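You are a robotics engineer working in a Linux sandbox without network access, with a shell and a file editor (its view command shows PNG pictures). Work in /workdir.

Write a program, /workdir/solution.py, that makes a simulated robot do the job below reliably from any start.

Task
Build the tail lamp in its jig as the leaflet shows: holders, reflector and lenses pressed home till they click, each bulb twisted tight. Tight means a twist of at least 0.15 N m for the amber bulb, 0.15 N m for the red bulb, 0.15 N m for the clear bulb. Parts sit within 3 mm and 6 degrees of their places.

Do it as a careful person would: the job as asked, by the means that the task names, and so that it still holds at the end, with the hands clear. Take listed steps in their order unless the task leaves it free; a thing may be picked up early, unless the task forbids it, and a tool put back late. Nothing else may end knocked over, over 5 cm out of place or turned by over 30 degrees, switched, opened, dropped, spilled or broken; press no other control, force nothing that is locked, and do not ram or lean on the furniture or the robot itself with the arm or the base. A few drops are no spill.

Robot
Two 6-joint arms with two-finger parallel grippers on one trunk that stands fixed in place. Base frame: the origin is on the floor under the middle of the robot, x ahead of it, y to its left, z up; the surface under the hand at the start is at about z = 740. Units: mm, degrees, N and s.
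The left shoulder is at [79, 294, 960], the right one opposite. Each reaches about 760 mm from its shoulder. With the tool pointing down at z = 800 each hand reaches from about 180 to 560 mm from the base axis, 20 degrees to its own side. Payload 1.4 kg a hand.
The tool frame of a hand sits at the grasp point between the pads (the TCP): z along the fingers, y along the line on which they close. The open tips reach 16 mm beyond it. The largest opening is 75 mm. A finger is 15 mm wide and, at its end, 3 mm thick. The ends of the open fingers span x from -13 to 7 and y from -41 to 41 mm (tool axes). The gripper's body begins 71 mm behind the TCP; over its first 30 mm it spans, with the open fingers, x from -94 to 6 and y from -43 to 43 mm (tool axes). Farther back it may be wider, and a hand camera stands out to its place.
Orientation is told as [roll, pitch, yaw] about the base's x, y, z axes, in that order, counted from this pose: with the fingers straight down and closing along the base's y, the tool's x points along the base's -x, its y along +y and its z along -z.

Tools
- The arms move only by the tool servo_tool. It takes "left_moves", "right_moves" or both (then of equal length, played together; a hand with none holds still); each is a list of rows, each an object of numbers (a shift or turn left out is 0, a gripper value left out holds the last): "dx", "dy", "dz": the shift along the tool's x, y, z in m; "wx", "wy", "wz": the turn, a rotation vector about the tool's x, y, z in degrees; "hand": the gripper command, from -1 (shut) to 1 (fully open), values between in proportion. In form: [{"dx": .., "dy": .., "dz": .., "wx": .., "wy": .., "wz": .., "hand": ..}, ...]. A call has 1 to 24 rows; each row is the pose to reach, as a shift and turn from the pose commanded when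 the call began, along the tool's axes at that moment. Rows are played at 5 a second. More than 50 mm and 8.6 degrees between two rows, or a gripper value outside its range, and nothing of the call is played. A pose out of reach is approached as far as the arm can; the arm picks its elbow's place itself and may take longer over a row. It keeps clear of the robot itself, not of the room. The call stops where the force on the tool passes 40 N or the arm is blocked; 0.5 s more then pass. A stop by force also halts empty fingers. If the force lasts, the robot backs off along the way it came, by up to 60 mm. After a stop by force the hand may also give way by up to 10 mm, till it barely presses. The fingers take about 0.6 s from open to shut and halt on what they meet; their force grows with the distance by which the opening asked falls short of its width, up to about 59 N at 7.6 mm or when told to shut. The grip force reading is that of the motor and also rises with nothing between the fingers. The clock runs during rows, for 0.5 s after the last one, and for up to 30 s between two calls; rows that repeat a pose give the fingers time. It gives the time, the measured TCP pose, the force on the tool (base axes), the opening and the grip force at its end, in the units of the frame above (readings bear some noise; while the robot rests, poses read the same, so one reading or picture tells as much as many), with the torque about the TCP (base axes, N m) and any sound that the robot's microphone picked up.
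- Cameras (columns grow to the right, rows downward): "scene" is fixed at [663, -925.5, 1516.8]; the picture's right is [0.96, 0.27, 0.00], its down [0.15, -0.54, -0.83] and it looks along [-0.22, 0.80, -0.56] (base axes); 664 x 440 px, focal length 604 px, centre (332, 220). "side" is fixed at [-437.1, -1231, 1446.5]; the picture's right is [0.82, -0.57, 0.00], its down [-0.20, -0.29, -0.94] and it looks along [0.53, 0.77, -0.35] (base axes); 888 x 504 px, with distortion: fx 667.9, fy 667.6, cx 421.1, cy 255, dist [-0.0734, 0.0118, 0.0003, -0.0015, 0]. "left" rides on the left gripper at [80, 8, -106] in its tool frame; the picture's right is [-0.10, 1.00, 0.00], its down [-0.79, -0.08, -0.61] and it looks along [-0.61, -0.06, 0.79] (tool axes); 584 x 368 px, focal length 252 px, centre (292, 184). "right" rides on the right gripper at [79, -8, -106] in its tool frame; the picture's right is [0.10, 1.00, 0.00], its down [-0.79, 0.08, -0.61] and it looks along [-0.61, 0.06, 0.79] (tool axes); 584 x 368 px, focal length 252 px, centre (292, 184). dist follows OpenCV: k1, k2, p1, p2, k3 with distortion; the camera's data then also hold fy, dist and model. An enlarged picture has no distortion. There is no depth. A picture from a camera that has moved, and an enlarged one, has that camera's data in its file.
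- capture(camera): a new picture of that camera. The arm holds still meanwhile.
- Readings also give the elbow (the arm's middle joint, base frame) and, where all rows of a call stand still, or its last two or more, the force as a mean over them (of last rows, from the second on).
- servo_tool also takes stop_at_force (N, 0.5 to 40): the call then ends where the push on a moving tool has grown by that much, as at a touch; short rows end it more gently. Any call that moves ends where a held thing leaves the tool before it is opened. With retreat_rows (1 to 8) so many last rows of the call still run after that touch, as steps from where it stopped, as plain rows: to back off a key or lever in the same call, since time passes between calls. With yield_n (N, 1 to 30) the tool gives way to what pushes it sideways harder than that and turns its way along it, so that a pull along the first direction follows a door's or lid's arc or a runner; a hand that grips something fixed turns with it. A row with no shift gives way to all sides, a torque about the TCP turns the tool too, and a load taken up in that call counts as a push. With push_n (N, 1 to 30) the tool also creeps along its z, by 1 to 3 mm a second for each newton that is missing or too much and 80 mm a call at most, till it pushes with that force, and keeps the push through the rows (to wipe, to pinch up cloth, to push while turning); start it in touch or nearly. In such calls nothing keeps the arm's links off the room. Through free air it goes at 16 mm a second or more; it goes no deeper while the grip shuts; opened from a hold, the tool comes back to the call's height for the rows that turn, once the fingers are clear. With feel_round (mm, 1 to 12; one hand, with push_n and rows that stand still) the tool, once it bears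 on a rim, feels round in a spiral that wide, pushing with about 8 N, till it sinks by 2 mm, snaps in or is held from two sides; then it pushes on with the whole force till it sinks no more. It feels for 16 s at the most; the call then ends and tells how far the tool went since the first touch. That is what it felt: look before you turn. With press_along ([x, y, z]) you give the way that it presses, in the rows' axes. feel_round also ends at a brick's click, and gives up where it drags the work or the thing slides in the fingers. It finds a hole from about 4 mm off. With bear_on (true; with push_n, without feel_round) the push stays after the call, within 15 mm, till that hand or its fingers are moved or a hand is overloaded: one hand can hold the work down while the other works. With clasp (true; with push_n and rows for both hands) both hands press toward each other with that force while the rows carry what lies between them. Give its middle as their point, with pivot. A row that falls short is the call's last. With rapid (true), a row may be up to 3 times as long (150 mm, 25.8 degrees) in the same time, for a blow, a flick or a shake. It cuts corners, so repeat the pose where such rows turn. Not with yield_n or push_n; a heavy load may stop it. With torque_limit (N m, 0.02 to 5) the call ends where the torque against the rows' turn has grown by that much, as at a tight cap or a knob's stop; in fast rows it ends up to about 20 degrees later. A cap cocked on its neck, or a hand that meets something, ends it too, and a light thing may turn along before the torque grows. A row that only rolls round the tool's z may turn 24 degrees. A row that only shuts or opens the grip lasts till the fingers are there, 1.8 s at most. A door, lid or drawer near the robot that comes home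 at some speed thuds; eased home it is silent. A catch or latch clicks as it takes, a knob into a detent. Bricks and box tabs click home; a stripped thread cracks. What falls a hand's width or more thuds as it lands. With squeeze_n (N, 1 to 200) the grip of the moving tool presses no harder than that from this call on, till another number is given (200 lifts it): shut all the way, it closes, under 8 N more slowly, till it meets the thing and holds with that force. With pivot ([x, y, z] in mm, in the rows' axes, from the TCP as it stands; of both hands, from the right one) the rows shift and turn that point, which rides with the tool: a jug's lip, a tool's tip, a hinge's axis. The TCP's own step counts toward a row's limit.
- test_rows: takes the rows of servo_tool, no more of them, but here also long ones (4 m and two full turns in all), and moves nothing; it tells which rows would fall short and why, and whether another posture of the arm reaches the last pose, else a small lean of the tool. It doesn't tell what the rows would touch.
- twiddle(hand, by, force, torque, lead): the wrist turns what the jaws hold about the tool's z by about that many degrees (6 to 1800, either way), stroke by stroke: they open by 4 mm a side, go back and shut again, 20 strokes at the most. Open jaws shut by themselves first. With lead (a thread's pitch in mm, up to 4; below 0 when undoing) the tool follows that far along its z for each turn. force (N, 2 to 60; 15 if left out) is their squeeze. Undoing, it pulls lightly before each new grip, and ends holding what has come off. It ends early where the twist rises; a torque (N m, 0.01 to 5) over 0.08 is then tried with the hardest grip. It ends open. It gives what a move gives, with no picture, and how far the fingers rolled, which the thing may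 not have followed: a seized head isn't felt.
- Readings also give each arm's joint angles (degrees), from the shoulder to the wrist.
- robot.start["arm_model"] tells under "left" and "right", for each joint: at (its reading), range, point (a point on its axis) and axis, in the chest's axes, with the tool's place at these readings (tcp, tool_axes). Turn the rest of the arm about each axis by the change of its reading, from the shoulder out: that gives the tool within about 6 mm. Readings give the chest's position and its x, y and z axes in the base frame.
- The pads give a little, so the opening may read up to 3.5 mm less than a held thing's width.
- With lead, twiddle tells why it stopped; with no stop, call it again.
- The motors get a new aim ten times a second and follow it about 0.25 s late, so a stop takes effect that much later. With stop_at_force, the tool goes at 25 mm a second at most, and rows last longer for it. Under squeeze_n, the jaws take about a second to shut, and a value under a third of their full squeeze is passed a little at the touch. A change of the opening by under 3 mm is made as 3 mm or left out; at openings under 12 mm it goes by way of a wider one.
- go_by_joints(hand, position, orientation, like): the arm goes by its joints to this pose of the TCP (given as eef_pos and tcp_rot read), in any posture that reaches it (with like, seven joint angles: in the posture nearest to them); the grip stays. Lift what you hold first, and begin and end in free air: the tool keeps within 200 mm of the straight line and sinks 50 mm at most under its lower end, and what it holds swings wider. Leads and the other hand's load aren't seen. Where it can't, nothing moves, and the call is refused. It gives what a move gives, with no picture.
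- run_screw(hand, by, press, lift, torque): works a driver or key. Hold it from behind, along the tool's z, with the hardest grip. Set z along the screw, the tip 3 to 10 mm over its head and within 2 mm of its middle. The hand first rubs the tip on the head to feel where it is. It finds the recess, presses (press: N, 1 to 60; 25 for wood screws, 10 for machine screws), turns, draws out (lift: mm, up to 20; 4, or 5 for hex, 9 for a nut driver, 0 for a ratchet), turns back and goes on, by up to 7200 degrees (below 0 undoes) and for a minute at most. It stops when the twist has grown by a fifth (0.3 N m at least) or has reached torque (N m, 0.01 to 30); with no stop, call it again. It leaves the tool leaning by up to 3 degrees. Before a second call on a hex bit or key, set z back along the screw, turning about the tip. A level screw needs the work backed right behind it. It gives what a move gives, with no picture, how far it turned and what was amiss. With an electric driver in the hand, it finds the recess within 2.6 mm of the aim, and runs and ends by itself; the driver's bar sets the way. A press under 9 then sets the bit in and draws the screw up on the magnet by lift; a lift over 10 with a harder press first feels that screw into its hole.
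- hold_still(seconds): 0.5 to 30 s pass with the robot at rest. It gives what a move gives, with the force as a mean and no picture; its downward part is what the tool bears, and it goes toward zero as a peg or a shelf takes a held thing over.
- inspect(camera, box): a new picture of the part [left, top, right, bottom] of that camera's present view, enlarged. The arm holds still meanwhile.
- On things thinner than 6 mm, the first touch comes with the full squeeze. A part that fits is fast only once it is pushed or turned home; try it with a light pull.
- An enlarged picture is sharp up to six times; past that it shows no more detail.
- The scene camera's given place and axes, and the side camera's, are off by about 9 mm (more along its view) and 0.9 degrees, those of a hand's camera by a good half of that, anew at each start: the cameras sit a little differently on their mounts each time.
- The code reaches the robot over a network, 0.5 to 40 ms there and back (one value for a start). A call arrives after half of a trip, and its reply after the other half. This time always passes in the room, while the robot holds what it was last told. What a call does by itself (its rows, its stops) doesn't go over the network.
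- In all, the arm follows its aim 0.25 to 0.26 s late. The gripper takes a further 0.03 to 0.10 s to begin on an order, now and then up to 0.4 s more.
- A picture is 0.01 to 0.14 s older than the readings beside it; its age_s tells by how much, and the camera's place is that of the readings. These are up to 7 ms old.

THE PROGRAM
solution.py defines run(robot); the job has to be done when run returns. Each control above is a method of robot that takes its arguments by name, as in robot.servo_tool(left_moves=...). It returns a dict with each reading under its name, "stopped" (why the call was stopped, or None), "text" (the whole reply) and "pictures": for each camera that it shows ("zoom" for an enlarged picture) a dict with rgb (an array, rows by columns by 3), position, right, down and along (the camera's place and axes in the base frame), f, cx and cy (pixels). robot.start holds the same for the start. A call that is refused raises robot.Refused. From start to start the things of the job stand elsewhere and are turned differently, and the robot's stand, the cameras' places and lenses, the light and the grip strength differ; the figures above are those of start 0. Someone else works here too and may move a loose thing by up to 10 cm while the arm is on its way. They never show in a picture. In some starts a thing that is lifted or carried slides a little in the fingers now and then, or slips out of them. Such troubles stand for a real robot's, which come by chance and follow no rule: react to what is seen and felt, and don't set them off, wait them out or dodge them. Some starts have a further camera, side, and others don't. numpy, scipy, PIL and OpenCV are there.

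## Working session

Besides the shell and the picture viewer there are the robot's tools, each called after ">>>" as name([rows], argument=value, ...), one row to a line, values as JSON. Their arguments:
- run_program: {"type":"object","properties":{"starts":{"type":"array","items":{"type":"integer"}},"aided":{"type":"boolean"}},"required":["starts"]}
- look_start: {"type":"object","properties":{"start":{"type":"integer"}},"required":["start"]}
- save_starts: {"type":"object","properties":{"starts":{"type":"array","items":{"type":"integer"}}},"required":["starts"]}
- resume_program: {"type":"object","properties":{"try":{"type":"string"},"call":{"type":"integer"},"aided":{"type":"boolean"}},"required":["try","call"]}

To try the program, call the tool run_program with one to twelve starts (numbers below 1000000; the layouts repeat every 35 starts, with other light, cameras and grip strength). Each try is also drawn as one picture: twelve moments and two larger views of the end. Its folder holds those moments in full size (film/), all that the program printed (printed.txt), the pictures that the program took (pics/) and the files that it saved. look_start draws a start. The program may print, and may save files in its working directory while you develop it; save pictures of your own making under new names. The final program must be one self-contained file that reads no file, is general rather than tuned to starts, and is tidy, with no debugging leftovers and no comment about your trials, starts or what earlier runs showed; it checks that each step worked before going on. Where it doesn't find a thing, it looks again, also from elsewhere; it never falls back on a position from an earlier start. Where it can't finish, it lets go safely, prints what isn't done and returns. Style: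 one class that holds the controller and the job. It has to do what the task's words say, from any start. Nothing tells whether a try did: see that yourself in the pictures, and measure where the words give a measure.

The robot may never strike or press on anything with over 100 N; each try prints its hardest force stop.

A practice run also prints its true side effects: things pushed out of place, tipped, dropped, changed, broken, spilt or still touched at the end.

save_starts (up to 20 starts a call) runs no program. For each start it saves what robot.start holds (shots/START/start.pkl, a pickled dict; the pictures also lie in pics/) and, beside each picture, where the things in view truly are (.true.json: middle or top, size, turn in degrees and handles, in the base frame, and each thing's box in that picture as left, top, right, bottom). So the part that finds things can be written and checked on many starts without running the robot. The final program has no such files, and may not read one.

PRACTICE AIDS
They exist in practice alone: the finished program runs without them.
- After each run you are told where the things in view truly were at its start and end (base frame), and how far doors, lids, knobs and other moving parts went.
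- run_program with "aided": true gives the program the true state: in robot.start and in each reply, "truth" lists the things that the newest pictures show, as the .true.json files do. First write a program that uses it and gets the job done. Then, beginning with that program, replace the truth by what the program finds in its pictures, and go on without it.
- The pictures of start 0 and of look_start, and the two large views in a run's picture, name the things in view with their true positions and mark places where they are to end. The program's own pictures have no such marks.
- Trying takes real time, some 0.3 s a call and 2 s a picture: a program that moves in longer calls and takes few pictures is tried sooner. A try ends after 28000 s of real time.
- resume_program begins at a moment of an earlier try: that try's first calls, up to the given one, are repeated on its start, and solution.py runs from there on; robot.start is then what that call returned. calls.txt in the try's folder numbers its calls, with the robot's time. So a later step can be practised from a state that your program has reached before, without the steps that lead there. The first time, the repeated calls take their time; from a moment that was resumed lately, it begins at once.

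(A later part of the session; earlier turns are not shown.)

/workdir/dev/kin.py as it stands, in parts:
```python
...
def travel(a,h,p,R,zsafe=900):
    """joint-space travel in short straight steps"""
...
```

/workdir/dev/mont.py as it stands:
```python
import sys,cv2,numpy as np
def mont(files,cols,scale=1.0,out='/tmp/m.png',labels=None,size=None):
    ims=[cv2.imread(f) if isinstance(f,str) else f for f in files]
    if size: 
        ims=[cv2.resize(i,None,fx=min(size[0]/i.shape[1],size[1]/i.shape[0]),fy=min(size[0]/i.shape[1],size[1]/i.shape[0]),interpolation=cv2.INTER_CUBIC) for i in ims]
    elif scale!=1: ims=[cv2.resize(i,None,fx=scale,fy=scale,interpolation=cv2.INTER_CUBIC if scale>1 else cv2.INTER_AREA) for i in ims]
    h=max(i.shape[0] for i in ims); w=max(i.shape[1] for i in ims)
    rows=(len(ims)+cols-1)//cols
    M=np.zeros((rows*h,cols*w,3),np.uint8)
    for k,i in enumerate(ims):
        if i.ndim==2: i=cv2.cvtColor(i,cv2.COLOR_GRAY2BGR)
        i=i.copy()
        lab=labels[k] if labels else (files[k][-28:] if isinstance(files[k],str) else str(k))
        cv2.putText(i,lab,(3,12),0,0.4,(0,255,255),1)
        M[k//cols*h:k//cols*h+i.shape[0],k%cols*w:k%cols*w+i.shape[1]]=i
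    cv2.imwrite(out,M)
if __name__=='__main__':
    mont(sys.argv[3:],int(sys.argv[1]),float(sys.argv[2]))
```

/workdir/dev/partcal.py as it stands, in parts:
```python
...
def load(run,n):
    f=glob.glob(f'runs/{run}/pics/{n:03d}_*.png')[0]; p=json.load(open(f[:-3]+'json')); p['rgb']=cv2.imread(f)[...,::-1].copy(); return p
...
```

View /tmp/m.png

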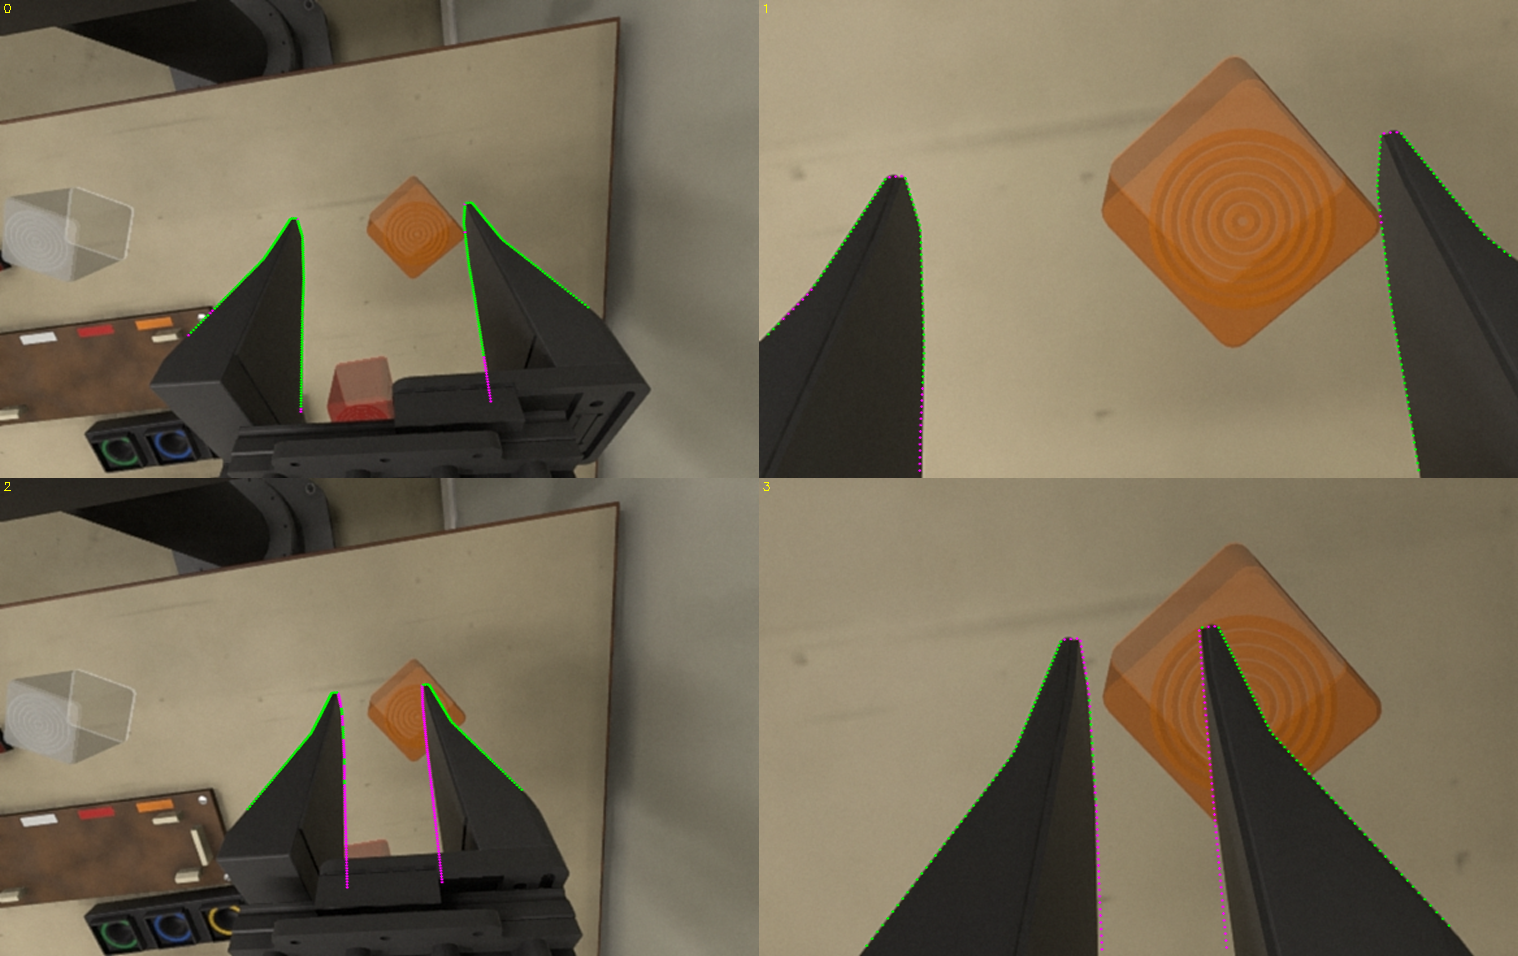

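View /tmp/m2.png

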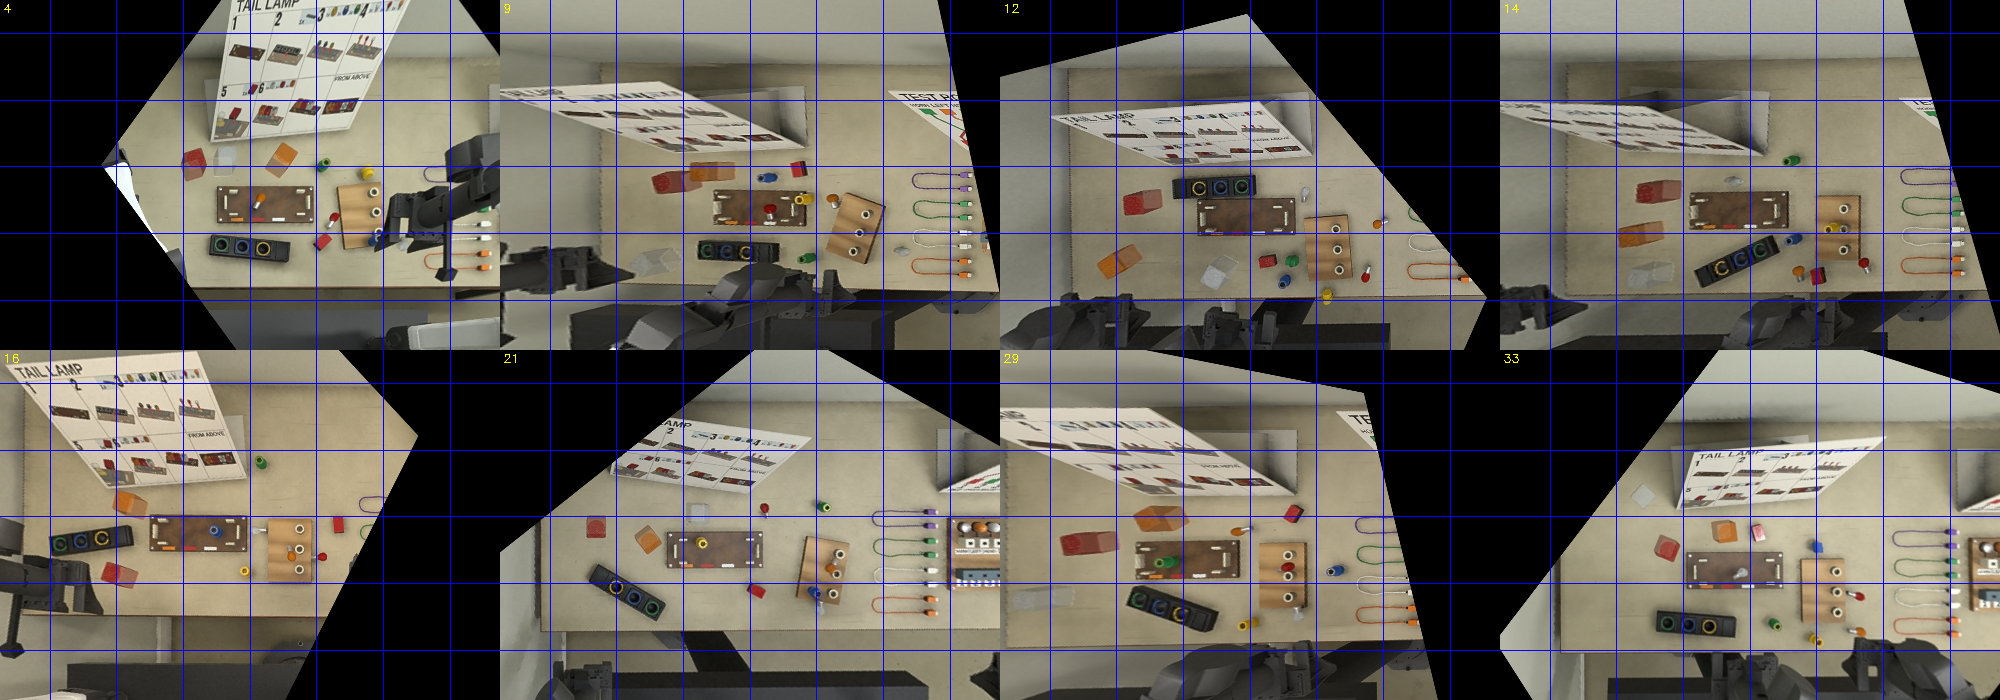

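```bash
cd /workdir; df -h . | tail -1; mkdir -p src; cat > src/10_geometry.py <<'E'
"""Builds the tail lamp in its jig: housing, holders, bulbs, reflector, lenses.

Each arm first calibrates itself by looking at the jig.  Parts are found by colour and outline
with the hand cameras, carried with grasps that a small planner picks (by way of the bench where
one grasp will not do), and every step is checked by sound, feel and sight.
Units are mm, degrees and N.  Poses are 4 x 4 matrices in the robot's base frame.
"""
from types import SimpleNamespace as Record

import cv2
import numpy as np
from scipy.ndimage import maximum_filter1d, uniform_filter1d
from scipy.optimize import least_squares
from scipy.spatial import ConvexHull
from scipy.spatial.transform import Rotation

inv, norm = np.linalg.inv, np.linalg.norm


# ---------------------------------------------------------------- rigid motions

def pose(place=(0, 0, 0), axes=np.eye(3)):
    place, axes = np.asarray(place, float), np.asarray(axes, float)
    T = np.zeros(np.broadcast_shapes(place.shape[:-1], axes.shape[:-2]) + (4, 4))
    T[..., :3, :3], T[..., :3, 3], T[..., 3, 3] = axes, place, 1
    return T


def shift(x=0, y=0, z=0):
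    return pose((x, y, z))


def about(axis, degrees):
    """Rotation matrices about x, y or z (0, 1, 2)."""
    angle = np.radians(degrees)
    R = np.zeros(np.shape(angle) + (3, 3))
    i, j = (axis + 1) % 3, (axis + 2) % 3
    R[..., axis, axis] = 1
    R[..., i, i] = R[..., j, j] = np.cos(angle)
    R[..., j, i], R[..., i, j] = np.sin(angle), -np.sin(angle)
    return R


def turn(axis, degrees):
    return pose(axes=about(axis, degrees))


def step(d):
    """The pose for a shift d[:3] and a rotation vector d[3:]."""
    return pose(d[:3], cv2.Rodrigues(np.radians(np.asarray(d[3:], float)))[0])


def between(A, B):
    """The step that leads from pose A to pose B, in A's axes."""
    D = inv(A) @ B
    return np.r_[D[:3, 3], Rotation.from_matrix(D[:3, :3]).as_rotvec(degrees=True)]


def carried(T, point=(0, 0, 0)):
    """The matrix that turns a small step of a frame's child T into the same step of the frame."""
    R, (x, y, z) = T[:3, :3], T[:3, 3] - point
    lever = np.radians([[0, -z, y], [z, 0, -x], [-y, x, 0]])
    return np.block([[R, lever @ R], [np.zeros((3, 3)), R]])


def apply(T, points):
    return np.asarray(points, float) @ np.swapaxes(T[..., :3, :3], -1, -2) + (
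        T[:3, 3] if T.ndim == 2 else T[..., None, :3, 3])


def unit(v):
    return np.asarray(v, float) / np.maximum(norm(v, axis=-1, keepdims=True), 1e-9)


def angle_between(a, b):
    return np.degrees(np.arccos(np.clip((unit(a) * unit(b)).sum(-1), -1, 1)))


def ramp(value, zero, one):
    return np.clip((value - zero) / (one - zero), 0, 1)


# ---------------------------------------------------------------- shapes
# A shape is a set of convex solids with sample points along their edges.  A row of `edges` holds
# the point, the tangent, the normals of both faces, the outward direction, the colour step that
# is expected toward the inside (zero: any) and 0, 1 or 2 for outline only, crease or paint.

ANY, BRIGHT, DARK = (0, 0, 0), (.33, .33, .33), (-.33, -.33, -.33)
CUE = {"green": (-.7, 1, -.3), "blue": (-.7, -.2, .9), "yellow": (.45, .45, -.9),
       "amber": (.8, 0, -.8), "red": (.8, -.5, -.3), "clear": (-1, -.2, 1.3), "white": BRIGHT}


def ring(radius, z, x=0, y=0, n=40):
    a = np.arange(n) * 2 * np.pi / n
    return np.c_[x + radius * np.cos(a), y + radius * np.sin(a), np.full(n, z)]


def rect(half_x, half_y, z, x=0, y=0, radius=0):
    corners = []
    for k, (sx, sy) in enumerate(((1, 1), (-1, 1), (-1, -1), (1, -1))):
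        for a in np.radians(90 * k + np.array([0, 30, 60, 90] if radius else [0])):
            corners.append((x + sx * (half_x - radius) + radius * np.cos(a),
                            y + sy * (half_y - radius) + radius * np.sin(a), z))
    return np.array(corners)


def edge_rows(a, b, gap, normals, outward, cue, kind):
    n = max(1, round(norm(b - a) / gap))
    points = a + (b - a) * (np.arange(n)[:, None] + .5) / n
    return np.c_[points, np.tile(np.r_[unit(b - a), normals, outward, cue, kind], (n, 1))]


def solid(outlines, colour=None, cue=ANY, creases=False, gap=2.):
    corners = np.vstack(outlines)
    hull = ConvexHull(corners)
    normals, rows = hull.equations[:, :3], []
    for f, neighbours in enumerate(hull.neighbors):
        for k, g in enumerate(neighbours):
            flat = normals[f] @ normals[g]
            if g > f and flat < .9998:
                a, b = corners[np.delete(hull.simplices[f], k)]
                rows.append(edge_rows(a, b, gap, np.r_[normals[f], normals[g]],
                                      unit(normals[f] + normals[g]), cue, creases and flat < .85))
    body = Record(corners=corners, planes=np.unique(hull.equations.round(4), axis=0), colour=colour)
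    return Record(edges=np.vstack(rows), solids=[body], patches=[body])


def paint(outline, colour=None, cue=ANY, gap=2., up=(0, 0, 1)):
    rows = [edge_rows(a, b, gap, np.r_[up, up], np.cross(unit(b - a), (0, 0, 1)), cue, 2)
            for a, b in zip(outline, np.roll(outline, -1, 0))]
    patches = [Record(corners=outline, colour=colour)] if colour else []
    return Record(edges=np.vstack(rows), solids=[], patches=patches)


def join(*shapes):
    return Record(edges=np.vstack([s.edges for s in shapes]),
                  solids=[b for s in shapes for b in s.solids],
                  patches=[b for s in shapes for b in s.patches])


def hidden(eye, points, solids, margin=.3):
    """Which points have one of the solids between them and the eye."""
    out = np.zeros(len(points), bool)
    for body in solids:
        a = body.planes[:, :3] @ eye + body.planes[:, 3] + margin
        b = points @ body.planes[:, :3].T + body.planes[:, 3] + margin
        t = a / np.where(np.abs(a - b) < 1e-9, 1e-9, a - b)
        enter = np.where((a > 0) & (b <= 0), t, 0).max(1)
        leave = np.where((a <= 0) & (b > 0), t, 1).min(1)
        out |= ~((a > 0) & (b > 0)).any(1) & (enter < leave)
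    return out


# Jig and housing share their axes: x runs from the amber end to the reflector, z is up.
BENCH_Z, JIG_TOP, BOARD_TOP = 740., 8., 10.
SOCKET_X = (-86., -24., 38.)
HOLDER_COLOURS, LAMP_COLOURS = ("green", "blue", "yellow"), ("amber", "red", "clear")
DECK, REFLECTOR_X = 17.3, 94.
FLANGE, HOLDER_TOP, GLOBE_Z, GLOBE_R, LENS_TOP, REFLECTOR_TOP = 12., 30., 34., 13., 57., 14.


def jig_shape():
    parts = [solid([rect(144.3, 54.7, z) for z in (0, -7.6)], "brown", DARK, gap=5)]
    profile = ((0, 0), (6.6, 0), (10.7, 1.5))
    for a in (-1, 1):
        parts.append(solid([rect(4.05 - c, 20.1, z, a * (122.85 + c)) for z, c in profile], "pale", BRIGHT, True))
        for b in (-1, 1):
            parts.append(solid([rect(12.05, 4.05 - c, z, a * 100.05, b * (33.75 + c)) for z, c in profile],
                               "pale", BRIGHT, True))
            parts.append(solid([ring(3.9, z, a * 136.05, b * 46.05, 12) for z in (0, 1.3)], "pale", BRIGHT))
    for x, colour in zip(SOCKET_X, ("amber", "red", "white")):
        parts.append(paint(rect(18.2, 4.7, 0, x - .1, -46.5), colour, CUE[colour]))
    return join(*parts)


def housing_shape():
    parts = [solid([rect(117.8, 28.8, z) for z in (0, DECK - .3)], "black", DARK, gap=3)]
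    for x, colour in zip(SOCKET_X, HOLDER_COLOURS):
        parts.append(paint(ring(19.9, DECK, x), colour, CUE[colour]))
        parts.append(paint(ring(16.75, DECK, x), "black", -np.array(CUE[colour])))
        wall = np.vstack([rect(1.7, 21.2, DECK, 22.7), rect(.95, 21.2, 23, 21.95)])
        parts += [solid([wall @ about(2, 90 * k).T + (x, 0, 0)], gap=4) for k in range(4)]
    for s in (-1, 1):
        parts.append(solid([rect(.8, 26.6, z, REFLECTOR_X + s * 17.7) for z in (DECK, 21.1)], gap=4))
        parts.append(solid([rect(16.9, .8, z, REFLECTOR_X, s * 25.8) for z in (DECK, 21.1)], gap=4))
    return join(*parts)


def holder_shape(colour):
    cue = CUE[colour]
    return join(solid([ring(11.1, 0), ring(12.82, 1.55), ring(12.82, FLANGE)], colour, cue, gap=1),
                solid([ring(16, FLANGE), ring(16, FLANGE + 2.5)], colour, cue, gap=1),
                solid([ring(12.82, FLANGE + 2.5), ring(12.82, HOLDER_TOP)], colour, cue, True, 1),
                paint(ring(7.8, HOLDER_TOP - 1), "bore", gap=1))


def bulb_shape(colour):
    globe = [ring(GLOBE_R * np.cos(a), GLOBE_Z + GLOBE_R * np.sin(a), n=32)
             for a in np.radians(np.arange(-30, 90, 12))]
    return join(solid([ring(5.5, 0), ring(7.5, 2), ring(7.5, 18)], "metal", gap=1),
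                solid([ring(7.3, 18)] + globe, colour, CUE[colour], gap=1))


def lens_shape(colour):
    return solid([rect(28, 28, 0, radius=4.7), rect(28, 28, 55, radius=4.7), rect(26.1, 26.1, 56.9, radius=4.7)],
                 colour, CUE[colour], gap=1.5)


def reflector_shape():
    return join(solid([rect(15, 23, z) for z in (0, 9)], "black", DARK, gap=1),
                solid([rect(15, 23, z) for z in (9, REFLECTOR_TOP)], "red", CUE["red"], gap=1))


def board_shape():
    sockets = [solid([ring(13, z, 30, y, 24) for z in (BOARD_TOP, 22)], "pale", BRIGHT) for y in (-60, 0, 60)]
    return join(solid([rect(65, 95, z) for z in (0, BOARD_TOP)], "wood", (.6, 0, -.8), gap=5), *sockets)


def leaflet_shape():
    """The leaning card; its origin is the middle of its lower edge."""
    return solid([rect(210, 1, 0), rect(210, 1, 265, 0, 186)], "white", (0, 0, .7), gap=8)


def finger_shape(width):
    """The fingers as the hand's own camera sees them, in the tool's axes."""
    sections = ((16, -4.2, 6.1, 2.95), (1.1, -17.9, 5.7, 5.85), (-11, -27, 5.8, 8), (-45, -55, 5.4, 22.5))
    parts = []
    for s in (-1, 1):
        for pair in zip(sections, sections[1:]):
            parts.append(solid([[(back, s * width / 2, z), (front, s * width / 2, z),
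                                 (front, s * (width / 2 + thick), z),
                                 (max(back, front - 12), s * (width / 2 + thick), z)]
                                for z, back, front, thick in pair], cue=DARK, gap=1))
    shape = join(*parts)
    E = shape.edges
    lengthwise, outer = np.abs(E[:, 5]) > .2, np.abs(E[:, 1]) > width / 2 + 1
    shape.edges = E[(lengthwise & outer) | (E[:, 2] > 15)]
    return shape


# ---------------------------------------------------------------- the arms

SIDE = {"left": 1, "right": -1}
DOWN = np.diag([-1., 1, -1])
UPPER_ARM, FOREARM, WRIST_DROP, WRIST_TO_TCP = 264., np.array([245., 0, 60]), 74., np.array([44., 0, 166.3])
JOINT_LOW = np.array([-100., -60, 24, -88, 2, -118])
JOINT_HIGH = np.array([100., 118, 160, 88, 178, 118])
FULL_OPEN = 75.


def camera_mount(hand):
    s = SIDE[hand]
    axes = Rotation.from_matrix([[-.0975 * s, -.787, -.6092], [.9952, -.077 * s, -.0597 * s], [0, -.6121, .7908]])
    return pose((79.45, 7.8 * s, -107.2), axes.as_matrix())


def hand_points(width):
    """Points on the outside of the fingers, the gripper and its camera, in the tool's axes."""
    points = []
    for z, back, thick in ((16, -5, 3), (9, -13, 4.5), (0, -22, 6), (-11, -35, 8), (-23, -52, 14),
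                           (-35, -70, 20), (-47, -86, 25), (-60, -94, 26)):
        for x in np.linspace(back, 7, int((7 - back) / 13) + 2):
            points += [(x, s * (width / 2 + y), z) for s in (-1, 1) for y in (0, thick)]
    points += [(x, y, -72) for x in (-94, -60, -28, 6) for y in np.linspace(-56, 56, 8)]
    points += [(x, y, -100) for x in (-94, 6) for y in (-45, -15, 15, 45)]
    points += [(x, 0, -110) for x in (25, 40, 55)]
    cube = np.array([(x, y, z) for x in (-15, 15) for y in (-22, 0, 22) for z in (-15, 15)])
    return np.vstack([points, cube @ about(1, -37).T + (88, 0, -118)])


# ---------------------------------------------------------------- pictures

def project(view, points):
    """Pixels of points that are given in the camera's axes."""
    return points[..., :2] / np.maximum(points[..., 2:], 1) * view.f + view.centre


def pixels(view, T, points):
    return project(view, apply(inv(view.T) @ T, points))


def on_plane(view, pixel, z):
    ray = view.T[:3, :3] @ np.r_[(np.asarray(pixel) - view.centre) / view.f, 1]
    return view.T[:3, 3] + ray * (z - view.T[2, 3]) / min(ray[2], -1e-3)


def fill(image, outline, value=1):
    hull = cv2.convexHull((np.clip(outline, -4000, 4000) * 8).astype(np.int32))
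    cv2.fillConvexPoly(image, hull, value, cv2.LINE_8, 3)


def visible_edges(view, shape, T, mask):
    """The shape's edge samples that show when it lies at T in the camera's axes."""
    E, eye = shape.edges, inv(T)[:3, 3]
    sight = unit(eye - E[:, :3])
    facing1, facing2 = (sight * E[:, 6:9]).sum(1), (sight * E[:, 9:12]).sum(1)
    outline = (facing1 > 0) != (facing2 > 0)
    keep = outline | ((np.minimum(facing1, facing2) > .12) & (E[:, 18] > 0))
    E, outline = E[keep], outline[keep]
    X = apply(T, E[:, :3])
    u = project(view, X)
    keep = (X[:, 2] > 30) & (u > 3).all(1) & (u < view.size - 4).all(1)
    column, row = u[keep].round().astype(int).T
    keep[keep] = ~mask[row, column]
    keep[keep] = ~hidden(eye, E[keep, :3], shape.solids)
    E, X, u, outline = E[keep], X[keep], u[keep], outline[keep]
    tangent = project(view, X + E[:, 3:6] @ T[:3, :3].T * .1) - u
    outward = project(view, X + E[:, 12:15] @ T[:3, :3].T * .1) - u
    normal = unit(tangent[:, ::-1] * (1, -1))
    normal *= np.where((normal * outward).sum(1) < 0, -1, 1)[:, None]
    return E[:, :3], u, normal, E[:, 15:18] * (outline | (E[:, 18] > 1))[:, None]


def nearest_edges(view, u, normal, cue, reach):
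    """How far along each normal the picture has a fitting edge, and how strong it is."""
    s = np.arange(-reach - 2, reach + 2.01)
    line = u[:, None] + s[None, :, None] * normal[:, None]
    across = (normal[:, ::-1] * (1, -1))[:, None]
    profile = sum(cv2.remap(view.smooth, (line + k * across).astype(np.float32), None, cv2.INTER_LINEAR,
                            borderMode=cv2.BORDER_REPLICATE) for k in (-1.2, 0, 1.2)) / 3
    slope = (profile[:, :-2] - profile[:, 2:]) / 2
    r = np.where(cue.any(1)[:, None], (slope * cue[:, None]).sum(2), np.sqrt((slope ** 2).mean(2)))
    peak = (r[:, 1:-1] >= r[:, :-2]) & (r[:, 1:-1] > r[:, 2:])
    merit = peak * np.sqrt(np.maximum(r[:, 1:-1], 0)) * np.exp(-.5 * (s[2:-2] / reach) ** 2)
    k, j = merit.argmax(1) + 1, np.arange(len(u))
    a, b, c = r[j, k - 1], r[j, k], r[j, k + 1]
    offset = s[k + 1] + np.clip(.5 * (a - c) / np.minimum(a - 2 * b + c, -1e-6), -.5, .5)
    return offset, b * (merit.max(1) > 0)


def fit_edges(view, shape, T, cov, reach, mask, start=None):
    """Moves a shape, expected at T with covariance cov, onto the picture's edges.

    Gives its pose, the picture's information about it and the share of its edges that were found."""
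    expected = inv(view.T) @ T
    T, stiffness = expected if start is None else inv(view.T) @ start, inv(cov)
    finest = 2 + view.f / 700
    for reach in np.geomspace(max(reach, finest), finest, 5).round().astype(int):
        X, u, normal, cue = visible_edges(view, shape, T, mask)
        if len(X) < 15:
            return None
        offset, strength = nearest_edges(view, u, normal, cue, reach)
        target, trust = u + offset[:, None] * normal, ramp(strength, .7, 3.5)
        # Neighbouring samples share their errors, so many of them count as no more than sixty.
        share = min(1., 60 / len(X)) / (.3 + view.f / 2500) ** 2
        for scale in reach / np.array([1.5, 2, 2.5, 2.5]):
            Y = apply(T, X)
            miss = ((target - project(view, Y)) * normal).sum(1)
            g = np.c_[normal, -(normal * Y[:, :2]).sum(1) / Y[:, 2]] / Y[:, 2:] * view.f @ T[:3, :3]
            J = np.c_[g, np.radians(np.cross(X, g))]
            weight = share * trust / (1 + (miss / scale) ** 2) ** 2
            information = J.T @ (J * weight[:, None])
            T = T @ step(np.linalg.solve(information + stiffness,
                                         J.T @ (weight * miss) + stiffness @ between(T, expected)))
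    found = (np.abs(miss) < finest * .55) & (trust > .15)
    return Record(T=view.T @ T, information=information, found=found.mean(), count=len(X), points=X, hits=found)
E
cat > src/20_arms.py <<'E'


class TailLampJob:
    """The controller of both arms and the job."""

    def __init__(self, robot):
        self.robot, self.reading = robot, robot.start
        chest = np.array(robot.start["chest position"], float)
        self.shoulder = {h: chest + np.r_[robot.start["arm_model"][h]["point"][0][:2], 0] for h in SIDE}
        self.joint_offset = {h: np.zeros(6) for h in SIDE}
        self.mount = {h: camera_mount(h) for h in SIDE}
        self.commanded = {h: self.read_pose(h) for h in SIDE}
        self.tint = {h: np.ones(3) for h in SIDE}
        self.held = {h: None for h in SIDE}
        self.heard = []
        self.things = self.list_things()
        self.jig = self.things["jig"]

    # ------------------------------------------------------------ kinematics

    def links(self, hand, q):
        """The tool's pose, the elbow, the forearm's end and the wrist's axes at joint angles q."""
        s = SIDE[hand]
        swing = about(2, -s * q[..., 0])
        upper = swing @ about(1, q[..., 1])
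        fore = upper @ about(1, q[..., 2] - 90)
        wrist = fore @ about(1, q[..., 3] - 90)
        axes = wrist @ about(0, s * (q[..., 4] - 90)) @ about(2, s * q[..., 5]) @ DOWN
        elbow = self.shoulder[hand] + 20 * swing[..., 0] + UPPER_ARM * upper[..., 2]
        end = elbow + fore @ FOREARM
        return pose(end - WRIST_DROP * wrist[..., 2] + axes @ WRIST_TO_TCP, axes), elbow, end, wrist

    def joints_for(self, hand, T):
        """The joint angles for tool poses T; an elbow angle of about 14 tells that it is too far."""
        s, axes = SIDE[hand], T[..., :3, :3]
        centre = T[..., :3, 3] - axes @ WRIST_TO_TCP - self.shoulder[hand]
        swing = np.degrees(np.arctan2(centre[..., 1], centre[..., 0]))
        M = about(2, -swing) @ axes @ DOWN
        pitch = np.arctan2(M[..., 0, 2], M[..., 2, 2])
        out = norm(centre[..., :2], axis=-1) - 20 + WRIST_DROP * np.sin(pitch)
        up = centre[..., 2] + WRIST_DROP * np.cos(pitch)
        span, fore = np.hypot(out, up), norm(FOREARM)
        lean = np.arccos(np.clip((UPPER_ARM ** 2 + span ** 2 - fore ** 2) / (2 * UPPER_ARM * span), -1, 1))
        bend = np.arccos(np.clip((span ** 2 - UPPER_ARM ** 2 - fore ** 2) / (2 * UPPER_ARM * fore), -1, 1))
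        q2 = np.degrees(np.arctan2(out, up) - lean)
        q3 = np.degrees(bend + np.arctan2(FOREARM[2], FOREARM[0]))
        return np.stack([-s * swing, q2, q3, np.degrees(pitch) - q2 - q3 + 180,
                         90 - s * np.degrees(np.arcsin(np.clip(M[..., 1, 2], -1, 1))),
                         s * np.degrees(np.arctan2(M[..., 1, 0], M[..., 1, 1]))], -1)

    def margin(self, hand, T):
        """How many degrees the joints keep from their ends at the true tool poses T."""
        q = self.joints_for(hand, T) - self.joint_offset[hand]
        return np.minimum(q - JOINT_LOW, JOINT_HIGH - q).min(-1)

    def read_pose(self, hand):
        axes = Rotation.from_euler("xyz", self.reading[hand + "_tcp_rot"], degrees=True).as_matrix()
        return pose(self.reading[hand + "_eef_pos"], axes @ DOWN)

    def true_pose(self, hand, T):
        return self.links(hand, self.joints_for(hand, T) + self.joint_offset[hand])[0]

    def motor_pose(self, hand, T):
        return self.links(hand, self.joints_for(hand, T) - self.joint_offset[hand])[0]

    def tool(self, hand):
        """Where the tool truly is."""
        return self.true_pose(hand, self.read_pose(hand))

    def aim(self, hand):
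        """Where the tool has truly been told to be."""
        return self.true_pose(hand, self.commanded[hand])

    def width(self, hand):
        return self.reading[hand + "_width"]

    # ------------------------------------------------------------ moving

    def call(self, name, **arguments):
        reply = getattr(self.robot, name)(**arguments)
        if "clock" in reply:
            self.reading = reply
            self.heard += [line for line in reply["text"].splitlines() if line.startswith("sound")]
        return reply

    def play(self, hand, path, opening=None, rest=0, stride=42., **options):
        """Moves through the true tool poses of a path.  Gives the reason if it was stopped."""
        poses, last = [], self.commanded[hand]
        for T in path:
            d = between(last, self.motor_pose(hand, T))
            n = max(1, int(np.ceil(max(norm(d[:3]) / stride, norm(d[3:]) / 8))))
            poses += [last @ step(d * k / n) for k in range(1, n + 1)]
            last = poses[-1]
        poses += [last] * rest
        for first in range(0, len(poses), 24):
            rows = []
            for T in poses[first:first + 24]:
                d = between(self.commanded[hand], T) * (.001, .001, .001, 1, 1, 1)
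                rows.append(dict(zip(("dx", "dy", "dz", "wx", "wy", "wz"), d.tolist())))
                if opening is not None:
                    rows[-1]["hand"] = float(np.clip(2 * opening / FULL_OPEN - 1, -1, 1))
            reply = self.call("servo_tool", **{hand + "_moves": rows}, **options)
            self.commanded[hand] = T
            if reply["stopped"] or "push_n" in options or "out of reach" in reply["text"]:
                self.commanded[hand] = self.read_pose(hand)
            if reply["stopped"]:
                return reply["stopped"]
        return None

    def joint_path(self, hand, start, goal):
        a, b = self.joints_for(hand, start), self.joints_for(hand, goal)
        d = between(start, goal)
        n = int(max(np.abs(b - a).max() / 7, norm(d[3:]) / 7, norm(d[:3]) / 34)) + 1
        return self.links(hand, a + (b - a) * np.arange(1, n + 1)[:, None] / n)[0]

    def park(self, hand):
        s = SIDE[hand]
        self.travel(hand, pose(self.shoulder[hand] + (175, 30 * s, 35), DOWN))

    # ------------------------------------------------------------ pictures

    def picture(self, hand, points=None, pad=1.15):
        """A picture from a hand's camera, enlarged to the given points if there are any."""
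        shown = self.robot.start["pictures"][hand]
        size = np.array(shown["rgb"].shape[1::-1])
        box = None
        if points is not None:
            whole = Record(f=shown["f"], centre=np.array([shown["cx"], shown["cy"]]))
            u = np.clip(project(whole, apply(inv(self.tool(hand) @ self.mount[hand]), points)), 0, size)
            half = size / 2 * max((np.ptp(u, axis=0) / size).max() * pad, .2)
            if half[0] < .45 * size[0]:
                middle = np.clip((u.min(0) + u.max(0)) / 2, half, size - half)
                box = [int(v) for v in np.r_[middle - half, middle + half].round()]
        if box:
            shot = self.call("inspect", camera=hand, box=box)["pictures"]["zoom"]
        else:
            shot = self.call("capture", camera=hand)["pictures"][hand]
        return self.make_view(hand, shot, self.width(hand))

    def make_view(self, hand, shot, width):
        axes = Rotation.from_matrix(np.array([shot["right"], shot["down"], shot["along"]]).T).as_matrix()
        rgb = np.asarray(shot["rgb"])
        view = Record(hand=hand, rgb=rgb, f=shot["f"], centre=np.array([shot["cx"], shot["cy"]]) - .5,
                      size=np.array(rgb.shape[1::-1]), width=width, colours={},
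                      smooth=cv2.GaussianBlur(rgb.astype(np.float32), (0, 0), .6 + shot["f"] / 2000),
                      joints=self.joints_for(hand, pose(shot["position"], axes) @ inv(camera_mount(hand))))
        self.place_view(view)
        return view

    def place_view(self, view):
        """Sets a view's camera pose and the mask of the hand itself from the present calibration."""
        view.T = self.links(view.hand, view.joints + self.joint_offset[view.hand])[0] @ self.mount[view.hand]
        mask, to_camera = np.zeros(view.size[::-1], np.uint8), inv(self.mount[view.hand])
        sections = ((16.5, -5, 3.2), (1, -19, 6.2), (-11, -30, 8.5), (-45, -70, 23.5), (-66, -90, 25))
        for s in (-1, 1):
            for pair in zip(sections, sections[1:]):
                corners = [(x, s * (view.width / 2 + y), z) for z, back, thick in pair
                           for x, y in ((back, 0), (6.5, 0), (6.5, thick))]
                fill(mask, project(view, apply(to_camera, corners)))
        fill(mask, project(view, apply(to_camera, np.vstack([rect(50, 63, z, -43) for z in (-62, -100)]))))
        grow = 2 * int(1.5 + view.f / 250) + 1
        view.mask = cv2.dilate(mask, np.ones((grow, grow), np.uint8)) > 0

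    def viewpoint(self, hand, point, distance, yaw, pitch, roll=0, raised=16):
        """The tool pose that puts a point so many degrees above the middle of the picture."""
        axes = about(2, yaw) @ about(1, pitch) @ about(0, roll) @ DOWN
        sight = self.mount[hand] @ turn(0, raised) @ (0, 0, distance, 1)
        return pose(point - axes @ sight[:3], axes)
E
cat > dev/build.py <<'E'
import glob
src=''.join(open(f).read() for f in sorted(glob.glob('/workdir/src/*.py')))
open('/workdir/dev/job.py','w').write(src)
E
cat > dev/colstat.py <<'E'
import sys; sys.path.insert(0,'dev')
import pickle,json,cv2,numpy as np
from mont import mont
for s in range(0,35,2):
    st=pickle.load(open(f'shots/{s}/start.pkl','rb')); o=[]
    for h in('left','right'):
        im=st['pictures'][h]['rgb'][:150].reshape(-1,3).astype(float); im=im[im.sum(1)>300]
        m=np.median(im,0); o.append((m.astype(int).tolist(),np.log(m[[0,2]]/m[1]).round(2).tolist()))
    print(s,o)
E
python3 dev/colstat.py
```

```text
/dev/vda        252G  1.9G   80G   3% /
0 [([143, 135, 109], [0.06, -0.21]), ([150, 141, 118], [0.06, -0.18])]
2 [([162, 150, 120], [0.08, -0.22]), ([148, 137, 109], [0.08, -0.23])]
4 [([140, 135, 114], [0.04, -0.17]), ([200, 187, 156], [0.07, -0.18])]
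6 [([148, 142, 114], [0.04, -0.22]), ([165, 150, 120], [0.1, -0.22])]
8 [([145, 138, 113], [0.05, -0.2]), ([169, 155, 130], [0.09, -0.18])]
10 [([123, 121, 102], [0.02, -0.17]), ([175, 156, 121], [0.11, -0.25])]
12 [([140, 127, 101], [0.1, -0.23]), ([145, 137, 113], [0.06, -0.19])]
14 [([129, 130, 111], [-0.01, -0.16]), ([163, 153, 128], [0.06, -0.18])]
16 [([150, 141, 114], [0.06, -0.21]), ([161, 157, 133], [0.03, -0.17])]
18 [([147, 142, 116], [0.03, -0.2]), ([152, 147, 124], [0.03, -0.17])]
20 [([138, 134, 113], [0.03, -0.17]), ([169, 160, 136], [0.05, -0.16])]
22 [([151, 143, 115], [0.05, -0.22]), ([181, 164, 131], [0.1, -0.22])]
24 [([152, 146, 116], [0.04, -0.23]), ([172, 156, 127], [0.1, -0.21])]
26 [([141, 130, 105], [0.08, -0.21]), ([155, 145, 120], [0.07, -0.19])]
28 [([154, 139, 107], [0.1, -0.26]), ([170, 158, 126], [0.07, -0.23])]
30 [([154, 147, 119], [0.05, -0.21]), ([171, 156, 126], [0.09, -0.21])]
32 [([153, 143, 111], [0.07, -0.25]), ([161, 148, 119], [0.08, -0.22])]
34 [([171, 162, 129], [0.05, -0.23]), ([184, 173, 146], [0.06, -0.17])]
```

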